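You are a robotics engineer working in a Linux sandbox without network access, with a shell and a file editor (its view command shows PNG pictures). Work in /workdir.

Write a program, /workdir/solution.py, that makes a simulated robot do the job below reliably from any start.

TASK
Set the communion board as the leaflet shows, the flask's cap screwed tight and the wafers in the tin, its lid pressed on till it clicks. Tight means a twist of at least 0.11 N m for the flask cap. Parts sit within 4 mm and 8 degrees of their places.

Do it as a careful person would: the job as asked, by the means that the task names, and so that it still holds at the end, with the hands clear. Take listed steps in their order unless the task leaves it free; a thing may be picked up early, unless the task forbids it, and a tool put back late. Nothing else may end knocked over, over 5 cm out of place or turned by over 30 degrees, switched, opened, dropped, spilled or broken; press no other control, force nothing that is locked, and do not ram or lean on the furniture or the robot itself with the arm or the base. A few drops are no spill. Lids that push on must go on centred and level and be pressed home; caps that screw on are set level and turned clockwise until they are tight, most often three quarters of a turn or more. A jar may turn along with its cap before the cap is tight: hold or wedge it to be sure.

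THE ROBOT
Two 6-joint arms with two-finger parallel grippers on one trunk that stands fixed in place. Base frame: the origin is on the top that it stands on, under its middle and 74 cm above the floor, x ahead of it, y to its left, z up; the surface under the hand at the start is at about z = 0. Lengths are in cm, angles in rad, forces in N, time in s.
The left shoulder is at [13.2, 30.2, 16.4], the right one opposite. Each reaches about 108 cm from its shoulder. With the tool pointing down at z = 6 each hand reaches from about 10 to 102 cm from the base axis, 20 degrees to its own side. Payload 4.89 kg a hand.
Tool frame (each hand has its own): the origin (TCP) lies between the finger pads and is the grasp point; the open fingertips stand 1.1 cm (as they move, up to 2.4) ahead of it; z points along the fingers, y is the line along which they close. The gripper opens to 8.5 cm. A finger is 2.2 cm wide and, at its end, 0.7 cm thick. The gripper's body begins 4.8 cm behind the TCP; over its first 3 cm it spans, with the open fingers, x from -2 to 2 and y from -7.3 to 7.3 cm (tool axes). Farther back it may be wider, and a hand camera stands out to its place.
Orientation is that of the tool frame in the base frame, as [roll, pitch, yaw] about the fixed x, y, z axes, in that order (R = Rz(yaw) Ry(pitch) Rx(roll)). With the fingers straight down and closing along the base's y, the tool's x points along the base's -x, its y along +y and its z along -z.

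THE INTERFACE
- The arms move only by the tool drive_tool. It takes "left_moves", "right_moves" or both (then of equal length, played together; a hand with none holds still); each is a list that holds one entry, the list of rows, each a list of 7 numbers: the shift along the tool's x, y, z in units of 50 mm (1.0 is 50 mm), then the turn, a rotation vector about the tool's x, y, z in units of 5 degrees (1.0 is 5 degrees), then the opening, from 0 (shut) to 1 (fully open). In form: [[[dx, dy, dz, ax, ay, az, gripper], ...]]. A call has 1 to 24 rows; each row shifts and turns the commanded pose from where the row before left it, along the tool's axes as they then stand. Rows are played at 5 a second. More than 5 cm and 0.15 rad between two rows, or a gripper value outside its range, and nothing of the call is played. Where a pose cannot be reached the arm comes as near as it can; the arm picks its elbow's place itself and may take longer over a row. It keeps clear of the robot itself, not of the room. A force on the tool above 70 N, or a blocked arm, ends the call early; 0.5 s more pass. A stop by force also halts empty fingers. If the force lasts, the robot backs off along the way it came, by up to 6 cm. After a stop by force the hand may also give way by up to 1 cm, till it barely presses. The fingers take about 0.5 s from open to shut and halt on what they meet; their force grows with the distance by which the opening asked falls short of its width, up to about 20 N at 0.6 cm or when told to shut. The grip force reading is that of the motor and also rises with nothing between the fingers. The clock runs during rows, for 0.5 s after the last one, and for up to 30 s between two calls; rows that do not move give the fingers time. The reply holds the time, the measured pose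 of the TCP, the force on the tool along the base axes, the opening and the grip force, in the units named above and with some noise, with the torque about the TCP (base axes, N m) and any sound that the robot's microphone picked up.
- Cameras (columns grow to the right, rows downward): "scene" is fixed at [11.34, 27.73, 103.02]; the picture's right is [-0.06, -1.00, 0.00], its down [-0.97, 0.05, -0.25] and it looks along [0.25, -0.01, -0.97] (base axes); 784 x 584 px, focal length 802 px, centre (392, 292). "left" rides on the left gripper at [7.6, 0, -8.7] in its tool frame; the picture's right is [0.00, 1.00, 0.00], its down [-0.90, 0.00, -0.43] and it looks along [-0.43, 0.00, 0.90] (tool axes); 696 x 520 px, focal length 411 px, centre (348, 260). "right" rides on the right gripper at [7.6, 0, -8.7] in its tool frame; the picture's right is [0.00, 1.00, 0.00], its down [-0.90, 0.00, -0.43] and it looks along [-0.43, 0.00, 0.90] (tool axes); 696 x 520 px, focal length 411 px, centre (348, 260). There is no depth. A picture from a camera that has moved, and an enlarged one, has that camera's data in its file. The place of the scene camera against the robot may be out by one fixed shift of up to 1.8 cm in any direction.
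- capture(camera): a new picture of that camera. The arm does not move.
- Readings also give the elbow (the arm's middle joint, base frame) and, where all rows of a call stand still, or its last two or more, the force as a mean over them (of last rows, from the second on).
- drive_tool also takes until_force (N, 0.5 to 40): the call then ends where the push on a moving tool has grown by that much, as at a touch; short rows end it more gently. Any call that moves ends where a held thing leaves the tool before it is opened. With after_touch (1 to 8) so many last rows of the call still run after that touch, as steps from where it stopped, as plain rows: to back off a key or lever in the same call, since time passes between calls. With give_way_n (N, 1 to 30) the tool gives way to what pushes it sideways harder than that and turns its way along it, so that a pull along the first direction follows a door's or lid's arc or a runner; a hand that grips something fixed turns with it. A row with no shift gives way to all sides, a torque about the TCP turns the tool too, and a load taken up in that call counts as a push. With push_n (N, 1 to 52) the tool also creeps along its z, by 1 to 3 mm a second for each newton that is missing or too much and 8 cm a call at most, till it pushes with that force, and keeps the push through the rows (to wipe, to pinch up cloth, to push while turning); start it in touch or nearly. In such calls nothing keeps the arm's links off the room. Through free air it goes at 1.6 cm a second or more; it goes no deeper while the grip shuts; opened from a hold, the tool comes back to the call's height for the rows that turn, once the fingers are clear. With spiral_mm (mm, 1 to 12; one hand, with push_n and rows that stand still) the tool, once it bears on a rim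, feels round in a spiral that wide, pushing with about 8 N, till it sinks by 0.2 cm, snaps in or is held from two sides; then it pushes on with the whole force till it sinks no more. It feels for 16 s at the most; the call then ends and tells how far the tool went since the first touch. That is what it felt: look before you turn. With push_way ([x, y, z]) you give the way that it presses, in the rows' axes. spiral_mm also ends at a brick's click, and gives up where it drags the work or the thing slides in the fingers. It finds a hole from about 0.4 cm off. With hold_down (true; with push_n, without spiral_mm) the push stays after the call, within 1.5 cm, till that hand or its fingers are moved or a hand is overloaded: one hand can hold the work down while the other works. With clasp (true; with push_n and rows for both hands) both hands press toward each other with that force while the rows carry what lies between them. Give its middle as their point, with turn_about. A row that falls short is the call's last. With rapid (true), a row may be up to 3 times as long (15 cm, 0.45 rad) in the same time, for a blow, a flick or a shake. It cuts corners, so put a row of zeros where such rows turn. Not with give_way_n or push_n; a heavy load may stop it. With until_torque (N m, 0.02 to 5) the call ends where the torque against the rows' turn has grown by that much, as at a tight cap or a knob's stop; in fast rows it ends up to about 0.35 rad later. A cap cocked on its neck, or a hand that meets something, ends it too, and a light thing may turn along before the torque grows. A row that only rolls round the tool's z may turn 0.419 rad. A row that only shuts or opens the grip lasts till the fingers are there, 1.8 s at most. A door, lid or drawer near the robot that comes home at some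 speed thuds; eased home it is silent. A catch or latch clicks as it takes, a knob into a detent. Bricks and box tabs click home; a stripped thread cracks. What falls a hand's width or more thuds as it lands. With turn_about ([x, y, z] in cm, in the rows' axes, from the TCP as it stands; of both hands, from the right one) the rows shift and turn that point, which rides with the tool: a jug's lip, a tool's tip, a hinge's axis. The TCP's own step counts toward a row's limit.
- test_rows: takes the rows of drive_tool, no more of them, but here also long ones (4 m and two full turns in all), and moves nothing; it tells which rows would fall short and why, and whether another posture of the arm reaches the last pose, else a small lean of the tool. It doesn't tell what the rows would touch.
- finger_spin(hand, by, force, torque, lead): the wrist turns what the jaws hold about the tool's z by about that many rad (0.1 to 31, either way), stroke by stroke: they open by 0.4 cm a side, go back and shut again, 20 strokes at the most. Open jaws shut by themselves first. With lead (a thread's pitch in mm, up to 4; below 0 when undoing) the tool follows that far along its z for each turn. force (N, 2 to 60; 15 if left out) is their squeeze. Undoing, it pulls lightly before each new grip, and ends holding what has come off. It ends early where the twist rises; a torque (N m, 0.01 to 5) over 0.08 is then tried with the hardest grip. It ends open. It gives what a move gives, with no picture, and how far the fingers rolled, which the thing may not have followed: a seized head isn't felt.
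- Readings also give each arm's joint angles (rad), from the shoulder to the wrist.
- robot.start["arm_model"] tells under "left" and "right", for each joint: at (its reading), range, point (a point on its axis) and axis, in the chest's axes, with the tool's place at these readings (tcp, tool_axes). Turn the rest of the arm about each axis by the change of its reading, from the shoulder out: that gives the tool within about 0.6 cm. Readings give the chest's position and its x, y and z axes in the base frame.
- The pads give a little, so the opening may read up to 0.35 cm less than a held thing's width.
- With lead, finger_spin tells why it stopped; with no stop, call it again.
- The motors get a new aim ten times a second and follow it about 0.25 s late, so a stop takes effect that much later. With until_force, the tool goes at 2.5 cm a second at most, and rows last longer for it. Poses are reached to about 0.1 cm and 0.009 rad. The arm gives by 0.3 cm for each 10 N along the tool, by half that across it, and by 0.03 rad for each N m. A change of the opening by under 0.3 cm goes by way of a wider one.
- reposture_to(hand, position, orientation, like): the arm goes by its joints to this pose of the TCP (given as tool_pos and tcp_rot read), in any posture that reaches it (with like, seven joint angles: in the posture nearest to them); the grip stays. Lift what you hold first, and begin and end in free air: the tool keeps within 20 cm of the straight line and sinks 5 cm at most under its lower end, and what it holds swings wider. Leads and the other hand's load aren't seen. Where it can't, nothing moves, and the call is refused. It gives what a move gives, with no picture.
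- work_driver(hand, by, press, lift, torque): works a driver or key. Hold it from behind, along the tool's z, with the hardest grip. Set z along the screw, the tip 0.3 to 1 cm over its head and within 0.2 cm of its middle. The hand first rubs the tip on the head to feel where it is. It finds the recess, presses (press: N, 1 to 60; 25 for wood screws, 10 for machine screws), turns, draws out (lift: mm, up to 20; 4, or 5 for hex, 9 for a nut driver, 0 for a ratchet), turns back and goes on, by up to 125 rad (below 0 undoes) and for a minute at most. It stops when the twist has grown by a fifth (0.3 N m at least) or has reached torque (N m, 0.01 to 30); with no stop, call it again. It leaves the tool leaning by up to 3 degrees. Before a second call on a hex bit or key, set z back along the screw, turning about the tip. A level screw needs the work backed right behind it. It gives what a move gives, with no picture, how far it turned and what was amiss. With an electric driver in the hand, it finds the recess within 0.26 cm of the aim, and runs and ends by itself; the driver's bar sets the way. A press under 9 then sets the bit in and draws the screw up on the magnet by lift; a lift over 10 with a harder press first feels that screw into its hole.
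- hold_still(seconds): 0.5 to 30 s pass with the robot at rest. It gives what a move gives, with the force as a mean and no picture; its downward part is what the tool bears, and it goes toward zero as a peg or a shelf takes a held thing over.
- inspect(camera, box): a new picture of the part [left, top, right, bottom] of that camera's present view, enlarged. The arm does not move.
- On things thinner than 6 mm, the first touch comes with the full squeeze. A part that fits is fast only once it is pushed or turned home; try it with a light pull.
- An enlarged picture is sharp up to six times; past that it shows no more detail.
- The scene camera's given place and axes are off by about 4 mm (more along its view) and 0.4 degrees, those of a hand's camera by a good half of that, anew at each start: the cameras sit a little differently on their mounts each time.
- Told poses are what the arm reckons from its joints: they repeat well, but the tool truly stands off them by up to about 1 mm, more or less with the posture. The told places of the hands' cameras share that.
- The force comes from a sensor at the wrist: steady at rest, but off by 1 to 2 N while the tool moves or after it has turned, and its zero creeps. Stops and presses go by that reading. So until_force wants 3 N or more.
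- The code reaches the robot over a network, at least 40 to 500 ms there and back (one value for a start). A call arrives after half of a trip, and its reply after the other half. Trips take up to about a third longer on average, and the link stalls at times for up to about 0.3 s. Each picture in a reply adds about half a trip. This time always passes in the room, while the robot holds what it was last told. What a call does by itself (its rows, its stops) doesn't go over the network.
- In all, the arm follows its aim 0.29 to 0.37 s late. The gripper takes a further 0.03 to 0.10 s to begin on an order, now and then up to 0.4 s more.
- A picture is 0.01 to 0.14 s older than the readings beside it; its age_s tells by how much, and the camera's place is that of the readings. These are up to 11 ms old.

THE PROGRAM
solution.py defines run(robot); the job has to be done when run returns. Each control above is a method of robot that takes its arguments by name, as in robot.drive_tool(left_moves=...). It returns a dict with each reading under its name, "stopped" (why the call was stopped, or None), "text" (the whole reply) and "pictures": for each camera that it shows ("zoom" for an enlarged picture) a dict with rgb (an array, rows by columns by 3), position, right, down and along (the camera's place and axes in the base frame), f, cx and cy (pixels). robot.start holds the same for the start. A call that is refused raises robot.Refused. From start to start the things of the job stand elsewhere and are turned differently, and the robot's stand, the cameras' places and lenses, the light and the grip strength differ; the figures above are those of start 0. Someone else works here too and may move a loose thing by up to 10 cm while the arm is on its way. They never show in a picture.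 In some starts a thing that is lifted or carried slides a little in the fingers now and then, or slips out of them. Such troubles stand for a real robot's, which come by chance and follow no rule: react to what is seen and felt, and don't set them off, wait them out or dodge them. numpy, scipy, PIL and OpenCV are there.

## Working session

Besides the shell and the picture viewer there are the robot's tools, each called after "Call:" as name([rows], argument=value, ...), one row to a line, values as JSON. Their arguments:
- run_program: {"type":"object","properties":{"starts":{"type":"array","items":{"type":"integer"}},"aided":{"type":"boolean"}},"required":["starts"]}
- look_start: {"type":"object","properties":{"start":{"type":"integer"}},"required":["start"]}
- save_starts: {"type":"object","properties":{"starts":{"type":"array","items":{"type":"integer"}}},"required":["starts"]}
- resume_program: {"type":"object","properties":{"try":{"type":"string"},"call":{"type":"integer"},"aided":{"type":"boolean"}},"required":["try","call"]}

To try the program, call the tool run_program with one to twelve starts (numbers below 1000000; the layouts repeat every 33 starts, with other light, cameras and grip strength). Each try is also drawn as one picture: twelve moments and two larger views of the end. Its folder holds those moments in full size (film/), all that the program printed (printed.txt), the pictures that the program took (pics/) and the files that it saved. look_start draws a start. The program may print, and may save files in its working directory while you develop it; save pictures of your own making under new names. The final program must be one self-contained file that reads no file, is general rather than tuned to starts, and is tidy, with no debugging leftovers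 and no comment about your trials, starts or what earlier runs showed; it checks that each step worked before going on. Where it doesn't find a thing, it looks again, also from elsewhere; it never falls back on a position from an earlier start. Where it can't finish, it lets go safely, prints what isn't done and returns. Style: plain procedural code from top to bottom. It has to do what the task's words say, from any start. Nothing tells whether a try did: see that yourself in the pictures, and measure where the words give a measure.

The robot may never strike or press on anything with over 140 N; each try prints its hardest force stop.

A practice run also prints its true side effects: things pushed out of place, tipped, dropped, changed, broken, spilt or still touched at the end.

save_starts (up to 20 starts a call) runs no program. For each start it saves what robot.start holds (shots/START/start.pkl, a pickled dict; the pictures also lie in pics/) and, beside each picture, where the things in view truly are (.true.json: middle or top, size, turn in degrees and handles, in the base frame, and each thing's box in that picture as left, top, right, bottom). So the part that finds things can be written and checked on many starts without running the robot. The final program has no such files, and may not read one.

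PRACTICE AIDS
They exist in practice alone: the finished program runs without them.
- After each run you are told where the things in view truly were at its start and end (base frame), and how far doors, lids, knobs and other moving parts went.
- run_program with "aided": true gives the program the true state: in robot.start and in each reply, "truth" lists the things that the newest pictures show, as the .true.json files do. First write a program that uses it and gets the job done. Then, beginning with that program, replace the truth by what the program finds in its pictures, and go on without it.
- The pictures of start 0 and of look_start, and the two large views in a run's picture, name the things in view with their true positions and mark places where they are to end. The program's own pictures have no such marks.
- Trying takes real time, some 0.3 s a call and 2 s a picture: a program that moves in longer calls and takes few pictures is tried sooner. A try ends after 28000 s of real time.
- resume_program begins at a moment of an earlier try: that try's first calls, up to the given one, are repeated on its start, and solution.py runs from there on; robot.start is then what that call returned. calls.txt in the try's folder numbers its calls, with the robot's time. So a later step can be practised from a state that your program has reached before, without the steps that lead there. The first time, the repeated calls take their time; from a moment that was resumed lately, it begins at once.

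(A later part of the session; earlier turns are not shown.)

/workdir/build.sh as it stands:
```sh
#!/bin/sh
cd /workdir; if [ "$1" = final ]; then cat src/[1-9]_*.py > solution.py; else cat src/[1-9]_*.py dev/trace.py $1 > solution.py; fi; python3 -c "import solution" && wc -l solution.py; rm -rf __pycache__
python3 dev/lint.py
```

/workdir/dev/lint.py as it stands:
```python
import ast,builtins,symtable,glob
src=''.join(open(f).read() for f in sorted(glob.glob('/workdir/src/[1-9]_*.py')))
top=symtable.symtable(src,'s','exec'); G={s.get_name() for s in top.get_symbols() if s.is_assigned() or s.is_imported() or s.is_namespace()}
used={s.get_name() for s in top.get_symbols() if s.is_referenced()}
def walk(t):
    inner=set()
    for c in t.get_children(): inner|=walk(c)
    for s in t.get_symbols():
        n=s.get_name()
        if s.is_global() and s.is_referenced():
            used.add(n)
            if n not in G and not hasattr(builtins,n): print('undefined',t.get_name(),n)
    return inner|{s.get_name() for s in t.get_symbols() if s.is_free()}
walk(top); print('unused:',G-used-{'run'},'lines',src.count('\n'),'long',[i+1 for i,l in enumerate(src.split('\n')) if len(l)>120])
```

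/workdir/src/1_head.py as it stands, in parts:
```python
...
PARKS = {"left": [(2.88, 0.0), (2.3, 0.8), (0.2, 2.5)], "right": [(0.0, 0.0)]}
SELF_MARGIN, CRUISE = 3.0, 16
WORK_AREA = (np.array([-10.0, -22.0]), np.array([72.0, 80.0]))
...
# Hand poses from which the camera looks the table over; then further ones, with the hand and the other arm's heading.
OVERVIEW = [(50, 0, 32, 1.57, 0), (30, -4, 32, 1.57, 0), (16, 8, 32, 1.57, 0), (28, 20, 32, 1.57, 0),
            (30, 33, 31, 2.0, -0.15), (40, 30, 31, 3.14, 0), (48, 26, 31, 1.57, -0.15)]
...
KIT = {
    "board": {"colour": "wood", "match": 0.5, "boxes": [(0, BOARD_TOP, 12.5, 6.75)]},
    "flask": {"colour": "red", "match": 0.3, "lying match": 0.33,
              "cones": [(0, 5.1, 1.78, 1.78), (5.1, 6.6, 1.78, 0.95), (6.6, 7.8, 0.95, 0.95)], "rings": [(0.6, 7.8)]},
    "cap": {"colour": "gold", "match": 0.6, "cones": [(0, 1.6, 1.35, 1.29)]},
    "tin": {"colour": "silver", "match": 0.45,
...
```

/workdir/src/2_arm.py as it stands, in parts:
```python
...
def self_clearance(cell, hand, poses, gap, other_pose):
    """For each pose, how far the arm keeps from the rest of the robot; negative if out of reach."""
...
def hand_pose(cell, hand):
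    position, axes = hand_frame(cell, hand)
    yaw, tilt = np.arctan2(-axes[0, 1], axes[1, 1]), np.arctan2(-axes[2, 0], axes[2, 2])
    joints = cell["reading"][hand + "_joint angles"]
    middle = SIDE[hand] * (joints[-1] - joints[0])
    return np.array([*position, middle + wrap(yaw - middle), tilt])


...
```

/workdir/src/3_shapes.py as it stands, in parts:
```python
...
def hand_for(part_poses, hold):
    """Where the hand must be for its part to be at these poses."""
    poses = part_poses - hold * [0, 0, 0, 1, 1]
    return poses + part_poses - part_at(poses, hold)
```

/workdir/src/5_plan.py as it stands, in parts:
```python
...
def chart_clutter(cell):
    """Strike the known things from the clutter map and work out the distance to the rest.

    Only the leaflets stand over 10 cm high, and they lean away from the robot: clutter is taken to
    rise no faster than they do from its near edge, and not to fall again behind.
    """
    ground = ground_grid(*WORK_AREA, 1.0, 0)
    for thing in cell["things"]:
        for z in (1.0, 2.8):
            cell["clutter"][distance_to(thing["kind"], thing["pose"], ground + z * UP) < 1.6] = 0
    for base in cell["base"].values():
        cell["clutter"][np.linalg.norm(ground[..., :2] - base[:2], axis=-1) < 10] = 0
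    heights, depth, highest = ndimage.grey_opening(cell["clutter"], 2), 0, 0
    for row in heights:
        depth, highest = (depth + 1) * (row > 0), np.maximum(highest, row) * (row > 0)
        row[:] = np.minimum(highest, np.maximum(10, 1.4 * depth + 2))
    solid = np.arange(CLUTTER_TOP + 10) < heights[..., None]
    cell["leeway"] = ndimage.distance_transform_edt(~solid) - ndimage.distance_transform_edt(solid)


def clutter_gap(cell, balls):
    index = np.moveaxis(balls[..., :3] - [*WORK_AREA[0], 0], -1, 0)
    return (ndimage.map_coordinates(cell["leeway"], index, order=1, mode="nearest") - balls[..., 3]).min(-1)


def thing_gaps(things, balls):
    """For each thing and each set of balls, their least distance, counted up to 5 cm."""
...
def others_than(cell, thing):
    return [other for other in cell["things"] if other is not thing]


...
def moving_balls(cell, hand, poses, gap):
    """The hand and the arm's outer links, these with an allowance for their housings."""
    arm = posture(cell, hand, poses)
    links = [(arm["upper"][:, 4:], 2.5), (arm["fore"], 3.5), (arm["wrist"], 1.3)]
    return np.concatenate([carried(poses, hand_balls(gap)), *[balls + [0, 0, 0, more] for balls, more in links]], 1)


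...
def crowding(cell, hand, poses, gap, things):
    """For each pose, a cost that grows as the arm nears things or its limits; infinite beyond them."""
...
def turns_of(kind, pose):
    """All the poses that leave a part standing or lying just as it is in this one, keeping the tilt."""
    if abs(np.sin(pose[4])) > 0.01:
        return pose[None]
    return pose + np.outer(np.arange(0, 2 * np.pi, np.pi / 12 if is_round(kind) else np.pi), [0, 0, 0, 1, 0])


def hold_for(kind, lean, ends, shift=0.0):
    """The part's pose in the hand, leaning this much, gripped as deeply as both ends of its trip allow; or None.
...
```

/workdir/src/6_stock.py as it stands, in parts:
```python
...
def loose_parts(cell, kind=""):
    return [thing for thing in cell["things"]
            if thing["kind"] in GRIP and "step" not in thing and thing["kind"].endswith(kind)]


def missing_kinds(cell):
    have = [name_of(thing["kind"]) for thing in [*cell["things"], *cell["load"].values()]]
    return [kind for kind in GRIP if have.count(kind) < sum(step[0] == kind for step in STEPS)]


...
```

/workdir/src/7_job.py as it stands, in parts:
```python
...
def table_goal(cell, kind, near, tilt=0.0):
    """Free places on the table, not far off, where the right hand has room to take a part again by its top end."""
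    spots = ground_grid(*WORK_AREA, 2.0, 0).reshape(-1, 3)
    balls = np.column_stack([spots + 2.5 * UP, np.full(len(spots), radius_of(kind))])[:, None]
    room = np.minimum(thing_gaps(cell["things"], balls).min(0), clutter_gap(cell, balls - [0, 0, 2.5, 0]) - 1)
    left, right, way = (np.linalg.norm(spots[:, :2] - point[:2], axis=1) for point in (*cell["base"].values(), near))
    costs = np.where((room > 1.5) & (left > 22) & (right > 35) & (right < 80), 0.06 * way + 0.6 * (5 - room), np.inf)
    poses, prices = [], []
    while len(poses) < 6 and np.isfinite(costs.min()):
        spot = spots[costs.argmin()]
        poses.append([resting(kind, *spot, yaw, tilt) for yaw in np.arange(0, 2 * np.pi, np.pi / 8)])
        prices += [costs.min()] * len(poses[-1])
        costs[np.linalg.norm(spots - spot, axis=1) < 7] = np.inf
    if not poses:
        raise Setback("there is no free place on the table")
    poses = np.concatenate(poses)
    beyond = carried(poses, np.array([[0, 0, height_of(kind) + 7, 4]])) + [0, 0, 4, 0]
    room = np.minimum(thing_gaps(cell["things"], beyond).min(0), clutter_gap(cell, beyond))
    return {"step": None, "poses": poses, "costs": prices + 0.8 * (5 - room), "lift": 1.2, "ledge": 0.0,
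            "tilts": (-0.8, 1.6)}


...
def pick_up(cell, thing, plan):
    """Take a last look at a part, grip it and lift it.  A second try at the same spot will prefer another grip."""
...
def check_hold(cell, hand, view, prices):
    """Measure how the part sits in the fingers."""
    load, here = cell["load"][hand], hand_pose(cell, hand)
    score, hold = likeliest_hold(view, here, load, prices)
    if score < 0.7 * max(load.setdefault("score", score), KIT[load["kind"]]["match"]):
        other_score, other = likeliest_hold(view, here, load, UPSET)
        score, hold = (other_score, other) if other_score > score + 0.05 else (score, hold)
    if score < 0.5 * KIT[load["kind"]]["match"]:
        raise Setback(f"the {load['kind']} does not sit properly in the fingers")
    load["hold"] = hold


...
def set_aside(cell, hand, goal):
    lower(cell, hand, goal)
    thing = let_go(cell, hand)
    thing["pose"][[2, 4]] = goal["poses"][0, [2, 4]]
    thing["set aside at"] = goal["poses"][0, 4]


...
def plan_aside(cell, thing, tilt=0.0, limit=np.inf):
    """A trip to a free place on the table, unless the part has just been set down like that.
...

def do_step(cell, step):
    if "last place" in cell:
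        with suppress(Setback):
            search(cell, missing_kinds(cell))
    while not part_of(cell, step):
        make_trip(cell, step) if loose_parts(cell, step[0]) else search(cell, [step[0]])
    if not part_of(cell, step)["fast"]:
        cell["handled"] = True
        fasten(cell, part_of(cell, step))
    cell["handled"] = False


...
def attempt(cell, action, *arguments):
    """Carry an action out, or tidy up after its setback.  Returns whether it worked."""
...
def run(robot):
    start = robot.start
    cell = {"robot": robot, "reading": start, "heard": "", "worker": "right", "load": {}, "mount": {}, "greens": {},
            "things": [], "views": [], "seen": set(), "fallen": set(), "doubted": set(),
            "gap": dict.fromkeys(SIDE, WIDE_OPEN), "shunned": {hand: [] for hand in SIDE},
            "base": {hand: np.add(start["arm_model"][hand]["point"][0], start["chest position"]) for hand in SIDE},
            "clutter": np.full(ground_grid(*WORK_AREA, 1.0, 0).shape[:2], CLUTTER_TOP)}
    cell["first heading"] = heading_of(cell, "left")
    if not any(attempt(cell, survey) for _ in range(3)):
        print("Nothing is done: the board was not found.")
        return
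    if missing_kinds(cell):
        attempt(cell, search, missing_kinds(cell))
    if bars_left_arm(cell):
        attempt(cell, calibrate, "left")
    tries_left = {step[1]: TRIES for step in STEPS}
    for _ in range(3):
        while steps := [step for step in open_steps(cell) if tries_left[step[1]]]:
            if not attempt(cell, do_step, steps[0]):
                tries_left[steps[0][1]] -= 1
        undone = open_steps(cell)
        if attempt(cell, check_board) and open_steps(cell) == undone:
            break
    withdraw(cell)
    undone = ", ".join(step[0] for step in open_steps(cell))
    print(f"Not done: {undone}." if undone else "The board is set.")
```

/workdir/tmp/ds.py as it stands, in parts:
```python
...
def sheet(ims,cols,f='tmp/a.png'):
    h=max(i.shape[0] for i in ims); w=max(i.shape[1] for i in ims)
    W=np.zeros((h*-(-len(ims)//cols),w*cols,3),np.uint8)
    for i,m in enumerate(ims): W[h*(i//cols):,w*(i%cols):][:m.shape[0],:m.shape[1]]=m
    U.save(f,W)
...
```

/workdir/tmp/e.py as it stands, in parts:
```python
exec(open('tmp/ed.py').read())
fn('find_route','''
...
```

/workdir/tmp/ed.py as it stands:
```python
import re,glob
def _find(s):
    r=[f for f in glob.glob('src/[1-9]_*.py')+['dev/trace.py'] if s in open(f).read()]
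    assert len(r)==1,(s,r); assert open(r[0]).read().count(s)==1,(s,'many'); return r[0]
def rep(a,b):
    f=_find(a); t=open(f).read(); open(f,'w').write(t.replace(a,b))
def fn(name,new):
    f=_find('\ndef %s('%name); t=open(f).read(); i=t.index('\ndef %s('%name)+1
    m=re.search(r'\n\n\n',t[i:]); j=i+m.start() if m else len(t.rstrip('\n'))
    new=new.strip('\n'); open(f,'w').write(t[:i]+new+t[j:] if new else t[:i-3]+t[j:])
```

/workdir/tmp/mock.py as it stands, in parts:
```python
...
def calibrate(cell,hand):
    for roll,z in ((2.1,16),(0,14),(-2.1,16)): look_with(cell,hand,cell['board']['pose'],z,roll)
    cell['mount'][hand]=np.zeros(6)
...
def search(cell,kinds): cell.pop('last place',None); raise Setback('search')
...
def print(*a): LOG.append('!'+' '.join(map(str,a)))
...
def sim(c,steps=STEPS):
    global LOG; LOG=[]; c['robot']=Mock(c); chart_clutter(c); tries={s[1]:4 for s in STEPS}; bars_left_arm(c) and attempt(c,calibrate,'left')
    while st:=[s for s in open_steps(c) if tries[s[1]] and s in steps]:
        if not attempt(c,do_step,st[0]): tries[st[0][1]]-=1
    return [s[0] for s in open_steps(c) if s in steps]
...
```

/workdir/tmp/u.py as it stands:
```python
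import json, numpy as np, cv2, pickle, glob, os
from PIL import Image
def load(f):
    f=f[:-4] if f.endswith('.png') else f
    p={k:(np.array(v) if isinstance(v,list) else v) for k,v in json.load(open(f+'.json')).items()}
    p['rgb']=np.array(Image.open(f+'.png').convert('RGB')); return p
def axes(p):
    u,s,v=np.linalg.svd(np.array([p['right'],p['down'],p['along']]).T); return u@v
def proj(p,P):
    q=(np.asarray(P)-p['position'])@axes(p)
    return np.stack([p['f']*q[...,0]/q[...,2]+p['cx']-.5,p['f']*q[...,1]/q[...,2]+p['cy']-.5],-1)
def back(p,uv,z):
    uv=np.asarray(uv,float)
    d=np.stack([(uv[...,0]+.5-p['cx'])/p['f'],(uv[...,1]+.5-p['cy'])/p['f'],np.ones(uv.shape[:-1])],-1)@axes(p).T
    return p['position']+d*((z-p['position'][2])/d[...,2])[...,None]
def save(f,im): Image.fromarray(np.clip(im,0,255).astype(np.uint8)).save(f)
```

View /workdir/tmp/a.png

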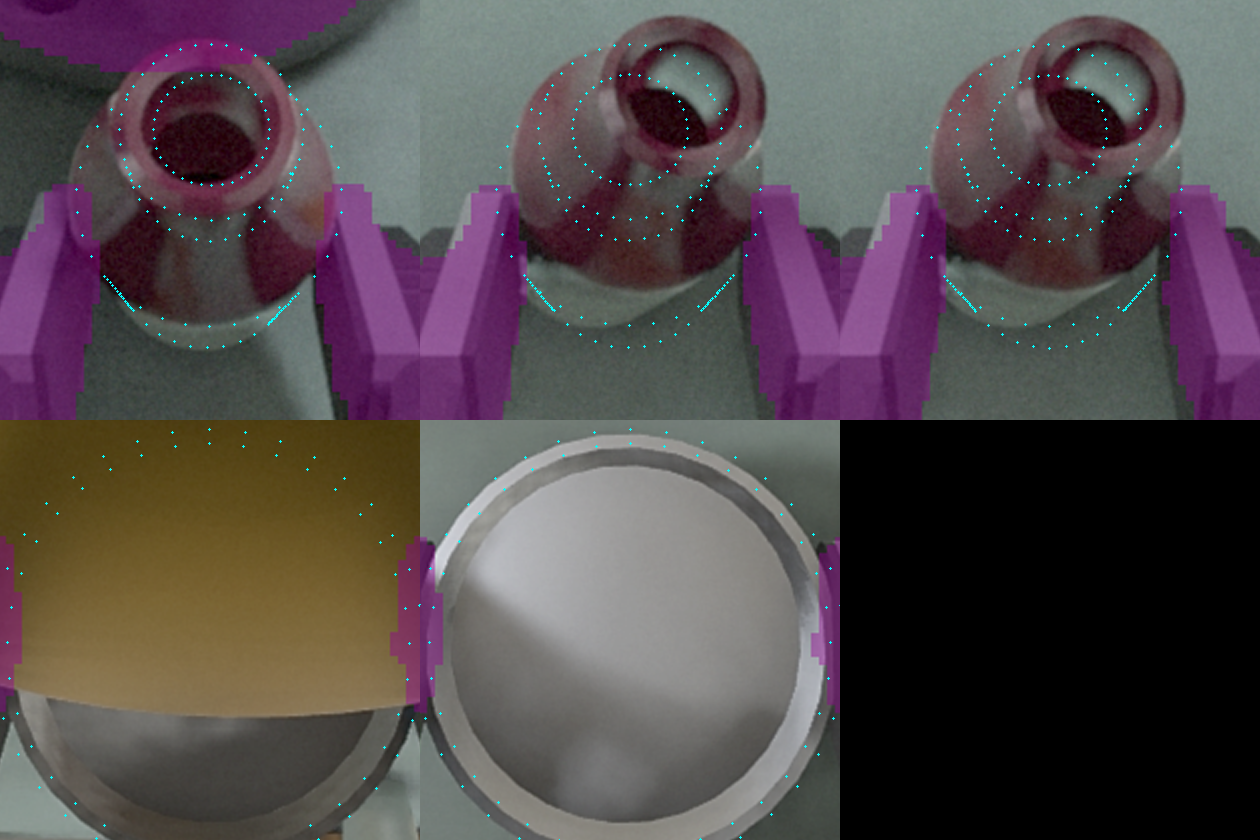

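```bash
cd /workdir && python3 - <<'E'
exec(open('tmp/ed.py').read())
rep('''    if score < 0.5 * KIT[load["kind"]]["match"]:
''','''    if score < 0.2:
''')
rep('''def do_step(cell, step):
    if "last place" in cell:
        with suppress(Setback):
            search(cell, missing_kinds(cell))
''','''def find_lost(cell):
    if "last place" in cell:
        with suppress(Setback):
            search(cell, missing_kinds(cell))


def gather(cell):
    """While the left arm is still free to swing, it brings over the parts that the right one can hardly reach."""
    find_lost(cell)
    if "left" not in cell["mount"]:
        calibrate(cell, "left")
    for thing in loose_parts(cell):
        far = np.linalg.norm(thing["pose"][:2] - cell["base"]["right"][:2]) > EASY_REACH + 4
        if far and (plan := plan_aside(cell, thing)):
            pick_up(cell, thing, plan)
            set_aside(cell, plan["hand"], plan["goal"])


def do_step(cell, step):
    find_lost(cell)
''')
rep('''        attempt(cell, calibrate, "left")
''','''        any(attempt(cell, gather) for _ in range(4))
''')
rep('''    costs = np.where((room > 1.5) & (left > 22) & (right > 35) & (right < 80), 0.06 * way + 0.6 * (5 - room), np.inf)
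''','''    free = (room > 1.5) & (left > 22) & (right > 35) & (right < EASY_REACH)
    costs = np.where(free, 0.06 * way + 0.6 * (5 - room), np.inf)
''')
rep('''SELF_MARGIN, CRUISE = 3.0, 16''','''SELF_MARGIN, CRUISE, EASY_REACH = 3.0, 16, 80''')
E
sed -i "s/bars_left_arm(c) and attempt(c,calibrate,'left')/bars_left_arm(c) and attempt(c,gather)/" tmp/mock.py
./build.sh; python3 - <<'E'
exec(open('tmp/ds.py').read())
np.set_printoptions(precision=1)
P=pickle.load(open('runs/032_start31/data.pkl','rb'))
c=[p for p in P if p['call']>453][0]['cell']; c['clutter']=c['clutter'].astype(int); chart_clutter(c)
t=[t for t in c['things'] if t['kind']=='lid'][0]; print(t)
picks=hand_for(turns_of('lid',t['pose']),hold_for('lid',0.,[(0,.3)]))
print(crowding(c,'right',picks,6.8,others_than(c,t)))
b=moving_balls(c,'right',picks,6.8); print(clutter_gap(c,b)); g=thing_gaps(others_than(c,t),b); 
for o,x in zip(others_than(c,t),g): print(o['kind'],o['pose'][:2],x.max().round(1),x.min().round(1))
i=np.argmin(ndimage.map_coordinates(c["leeway"],(b[0,:,:3]-[*WORK_AREA[0],0]).T,order=1,mode='nearest')-b[0,:,3]); print(i,len(b[0]),b[0,i])
print(self_clearance(c,'right',picks,6.8,hand_pose(c,'left')))
h=(c['leeway']<0).sum(-1); print(h[56:82:2,10:70:3])
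E
```

```text
1791 solution.py
unused: set() lines 1733 long []
{'kind': 'lid', 'pose': array([40.1, 30. , -0. ,  0. ,  0. ])}
[inf inf inf inf inf inf inf inf inf inf inf inf inf inf inf inf inf inf inf inf inf inf inf inf]
[-2.8 -2.8 -2.8 -2.8 -2.8 -2.8 -2.8 -2.8 -2.8 -2.8 -2.8 -2.8 -2.8 -2.8 -2.8 -2.8 -2.8 -2.8 -2.8 -2.8 -2.8 -2.8 -2.8 -2.8]
board [18.8 19.9] 5.0 4.3
cup [39.3  4.5] 5.0 5.0
cup [27.4 -0.4] 5.0 5.0
flask [10.1 24. ] 5.0 5.0
cap [10.1 24. ] 5.0 5.0
tin [27.9 21.7] 5.0 5.0
wafers [27.9 21.7] 5.0 5.0
cross [28.1 34. ] 5.0 2.4
plate [18.  4.] 5.0 5.0
cup [36. 10.] 5.0 5.0
cup [30.  6.] 5.0 5.0
54 82 [  4.2 -20.6  29.8   7.5]
[10.9 10.9 10.9 10.9 10.9 10.9 10.6 10.3 10.6 10.9 10.9 10.9 10.9 10.9 10.9 -9.  -9.  10.9 10.9 10.9 10.9 10.9 10.9 10.9]
[[ 0  0  0  0  0  0  0  0  0  0  0  0  0  0  0  0  0  0  0  0]
 [ 0  0  0  0  0  0  0  0  0  0  0  0  0  0  0  0  0  0  0  0]
 [ 0  0  0  0  0  0  0  0  0  0  0  0  0  0  0  0  0  0  0  0]
 [ 0  0  0  0  0  0  0  0  0  0  0  0  0  0  0  0  0  0  0  0]
 [10 10 10 10 10 10 10 10 10 10 10 10 10 10 10 10 10  6  0  0]
 [10 10 10 10 10 10 10 10 10 10 10 10 10 10 10 10 10 10  0  0]
 [10 10 10 10 10 10 10 10 10 10 10 10 10 10 10 10 10 10  0  0]
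 [13 13 13 13 13 13 13 13 13 13 13 13 13 13 13 13 13 13  0  0]
 [16 16 16 16 16 16 16 16 16 16 16 16 16 16 16 16 16 16  0  0]
 [18 18 18 18 18 18 18 18 18 18 18 18 18 18 18 18 18 18 10 10]
 [21 21 21 21 21 21 21 21 21 21 21 21 21 21 21 21 21 21 10 10]
 [24 24 24 24 24 24 24 24 24 24 24 24 24 24 24 24 24 24 10 10]
 [27 27 27 27 27 27 27 27 27 27 27 27 27 27 27 27 27 27 13 13]]
```

```bash
cd /workdir && python3 - <<'E'
exec(open('tmp/ed.py').read())
rep('''    Only the leaflets stand over 10 cm high, and they lean away from the robot: clutter is taken to
    rise no faster than they do from its near edge, and not to fall again behind.''','''    Only the leaflets stand over 10 cm high.  They are well ahead of the robot and lean away from it:
    clutter there is taken to rise no faster than they do from its near edge, and not to fall again behind.''')
rep('''    for row in heights:
        depth, highest = (depth + 1) * (row > 0), np.maximum(highest, row) * (row > 0)''','''    for x, row in zip(ground[:, 0, 0], heights):
        depth, highest = (depth + 1) * (row > 0) * (x > 20), np.maximum(highest, row) * (row > 0)''')
E
python3 - <<'E'
exec(open('tmp/ds.py').read())
ims=[]
for d in ['032_start31','032_start29','032_start28','031_start25','028_start8','028_start16']:
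    P=pickle.load(open(f'runs/{d}/data.pkl','rb'))
    c=[p for p in P if p['by']=='pick_up'][0]['cell']; c['clutter']=c['clutter'].astype(int); chart_clutter(c)
    h=(c['leeway']<0).sum(-1); im=cv2.applyColorMap(np.uint8(h*9),cv2.COLORMAP_VIRIDIS)[...,::-1]; im=cv2.resize(im,None,fx=4,fy=4,interpolation=0)
    for t in c['things']: cv2.circle(im,tuple(int(a) for a in ((t['pose'][:2]-WORK_AREA[0])*4)[::-1]),5,(255,255,255),1)
    ims.append(np.pad(im[::-1,::-1],((3,3),(3,3),(0,0))))
sheet(ims,3)
E
```

```text
(no output)
```

View /workdir/tmp/a.png

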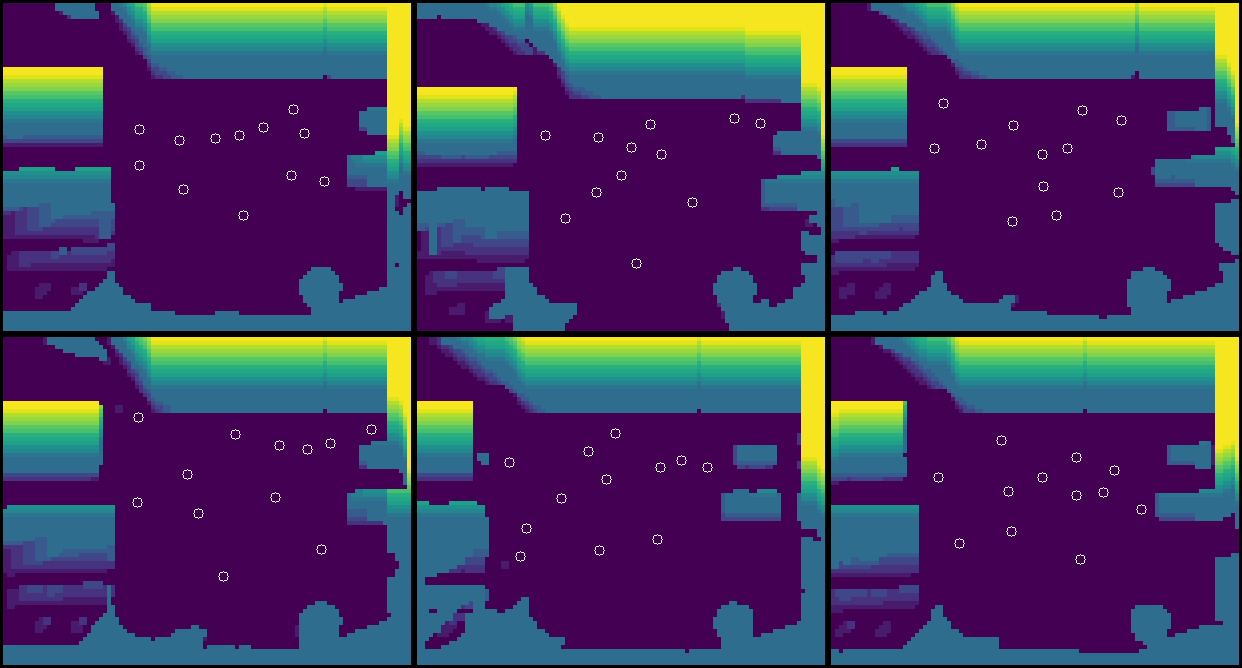

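```bash
cd /workdir && python3 - <<'E'
exec(open('tmp/ed.py').read())
rep('''OVERVIEW = [(50, 0, 32, 1.57, 0), (30, -4, 32, 1.57, 0),''','''OVERVIEW = [(49, -7, 32, 1.57, 0), (30, -9, 32, 1.57, 0),''')
E
./build.sh; (OMP_NUM_THREADS=1 python3 tmp/mock.py 0 1 2 3 4 5 6 7 8 9 10 11 12 13 14 15 > tmp/m1.txt 2>&1 &) ; OMP_NUM_THREADS=1 timeout 560 python3 tmp/mock.py 16 17 18 19 20 21 22 23 24 25 26 27 28 29 30 31 32; sleep 15; cat tmp/m1.txt
```

```text
1791 solution.py
unused: set() lines 1733 long []
16 [] 9s fla:r3 cap:r2 roll5.5 tin:r2 waf:r2 lid:r3 pla:r2 cro:r0 cup:r1 cup:r1 cup:r2 cup:r2
17 [] 8s fla:l4 fla:l2 cap:r5 roll5.5 tin:r4 waf:r3 lid:r2 pla:r2 cro:r0 cup:r1 cup:r2 cup:l4 cup:l2
18 [] 9s fla:r6@0.1 cap:r4A@0.1 cap:r1@0.1 roll5.5 tin:r3@0.1 waf:r4@0.1 lid:r6A@0.1 lid:r2@0.1 pla:r2@0.1 cro:l5 cro:l2 cup:l2 cup:l1 cup:l2 cup:l2
19 [] 7s fla:r2 cap:l4 cap:l2 roll5.5 tin:l3 waf:l4 lid:r4 pla:r2 cro:r1 cup:r2 cup:r1 cup:l4 cup:l2
20 [] 7s fla:r1 cap:r1 roll5.5 tin:r4 waf:r3 lid:r8 pla:r4 cro:l3 cro:l1 cup:l2 cup:l2 cup:l1 cup:l2
21 [] 9s fla:r4@0.2 cap:r2@0.7 roll3.3 tin:l6 tin:l4 waf:l2 lid:l2 pla:l2 cro:r8@0.2 cup:r2 cup:r3 cup:l4 cup:l2
22 [] 12s fla:r1@0.8 cap:l4 cap:l2 roll5.5 tin:l5 waf:l2 lid:l6 pla:l2 fla:l5A cro:l1 cup:l2 cup:l2 cup:l2 cup:l3
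23 [] 9s fla:r12 cap:r1 roll5.5 tin:r3 waf:r3 lid:r4A lid:r2 pla:l5 pla:l2 cro:l0 cup:l1 cup:l2 cup:l2 cup:l4
24 [] 12s fla:r1 cap:r1 roll5.5 tin:r4 waf:l22 waf:l20 lid:l2 pla:l2 cro:l1 cup:l2 cup:l2 cup:l2 cup:l2
25 [] 11s fla:l4 fla:l2 cap:l1 roll5.5 tin:l4 waf:l2 lid:r4 pla:r4 cro:r0 cup:r1 cup:r2 cup:l4 cup:l11
26 [] 9s fla:r3 cap:l4 cap:l1 roll5.5 tin:l2 waf:l4 lid:r10 pla:r2 cro:r1 cup:r2 cup:r2 cup:r2 cup:r2
27 [] 9s fla:r2 cap:r4A cap:r1 roll5.5 tin:r3 waf:r3 lid:r2 pla:l5 pla:l2 cro:l1 cup:l2 cup:l2 cup:l2 cup:r5
28 [] 7s fla:r2 cap:l4 cap:l2 roll5.5 tin:l4 waf:l2 lid:r7 pla:r3 cro:r1 cup:r1 cup:r1 cup:r1 cup:l4
29 [] 9s fla:r4 cap:r1 roll5.5 tin:r2 waf:r2 lid:r2 pla:r4 cro:r0 cup:r1 cup:r2 cup:l5 cup:l2 cup:r9
30 [] 7s fla:r1 cap:r2 roll5.5 tin:r4 waf:r2 lid:r2 pla:r2 cro:l5 cro:l2 cup:l1 cup:l1 cup:l2 cup:l3
31 [] 8s fla:r3 cap:r6 roll5.0 tin:r2 waf:r2 lid:r2 pla:r2 cro:r0 cup:r1 cup:r2 cup:r2 cup:r4
32 [] 6s fla:r1 cap:r1 roll5.5 tin:r3 waf:r5 lid:r4 pla:r4 cro:r0 cup:r1 cup:r1 cup:r2 cup:r4
3 [] 8s fla:r9 cap:l4 cap:l1 roll5.5 tin:l4 waf:l3 lid:l5A lid:r4 pla:l5 cro:l1 cup:l1 cup:l1 cup:l1 cup:r3
4 [] 10s fla:r1@1.3 cap:r4A@1.3 cap:r1@1.3 roll5.5 tin:r4@1.3 waf:r4@1.3 lid:r2@1.3 pla:r4@1.3 cro:r4@0.2 cup:r2 cup:r1 cup:r2 cup:l7 cup:l4
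5 [] 8s fla:r1 cap:r1 roll5.5 tin:r4 waf:r4 lid:r5 pla:l5 pla:l2 cro:l0 cup:l2 cup:l2 cup:l1 cup:l2
6 [] 7s fla:r1 cap:r1 roll5.5 tin:r2 waf:r4 lid:r2 pla:l5 pla:l2 cro:l1 cup:l2 cup:l2 cup:l1 cup:r4
7 [] 10s fla:l4 fla:l1 cap:r3 roll5.5 tin:r7 waf:r4 lid:r4A lid:r2 pla:l4 cro:l1 cup:r3 cup:r1 cup:r2 cup:r4
8 [] 10s fla:r3 cap:r2 roll5.5 tin:r3 waf:r3 lid:r2 pla:r2 cro:r0 cup:r1 cup:r2 cup:r2 cup:r3
9 [] 7s fla:r2 cap:l4 cap:l1 roll5.5 tin:l4 waf:l2 lid:r4 pla:r2 cro:r1 cup:r2 cup:r1 cup:r2 cup:l4
10 [] 9s fla:r4@0.8 cap:r1@0.8 roll3.9 tin:r4@0.8 waf:r7@0.2 lid:r2@0.8 pla:r2@0.8 cro:r6@0.2 cup:r2 cup:r3 cup:r4 cup:r6
11 [] 8s fla:r2 cap:r3A cap:r1 roll5.5 tin:r2 waf:r2 lid:l6 lid:l3 pla:r7 cro:l3 cup:l1 cup:l1 cup:l2 cup:l3
12 [] 5s fla:r2 cap:r1 roll5.5 tin:r6 waf:r6 lid:r2 pla:r4 cro:r0 cup:r1 cup:r1 cup:r2 cup:r3
13 [] 20s fla:l29A fla:l26A fla:l3 cap:l1 roll5.5 tin:l4 waf:l4 lid:l4A lid:r4 pla:l5 cro:l0 cup:l1 cup:l1 cup:l1 cup:l2
14 [] 9s fla:r2 cap:r7A cap:r2 roll5.5 tin:r3 waf:r3 lid:r2 pla:l6 pla:l3 cro:l0 cup:l1 cup:l1 cup:l2 cup:l2
15 [] 9s fla:r2 cap:l4 cap:l1 roll5.5 tin:l4 waf:r10 lid:r1 pla:r2 cro:r0 cup:r4 cup:r3 cup:l4 cup:r7
```

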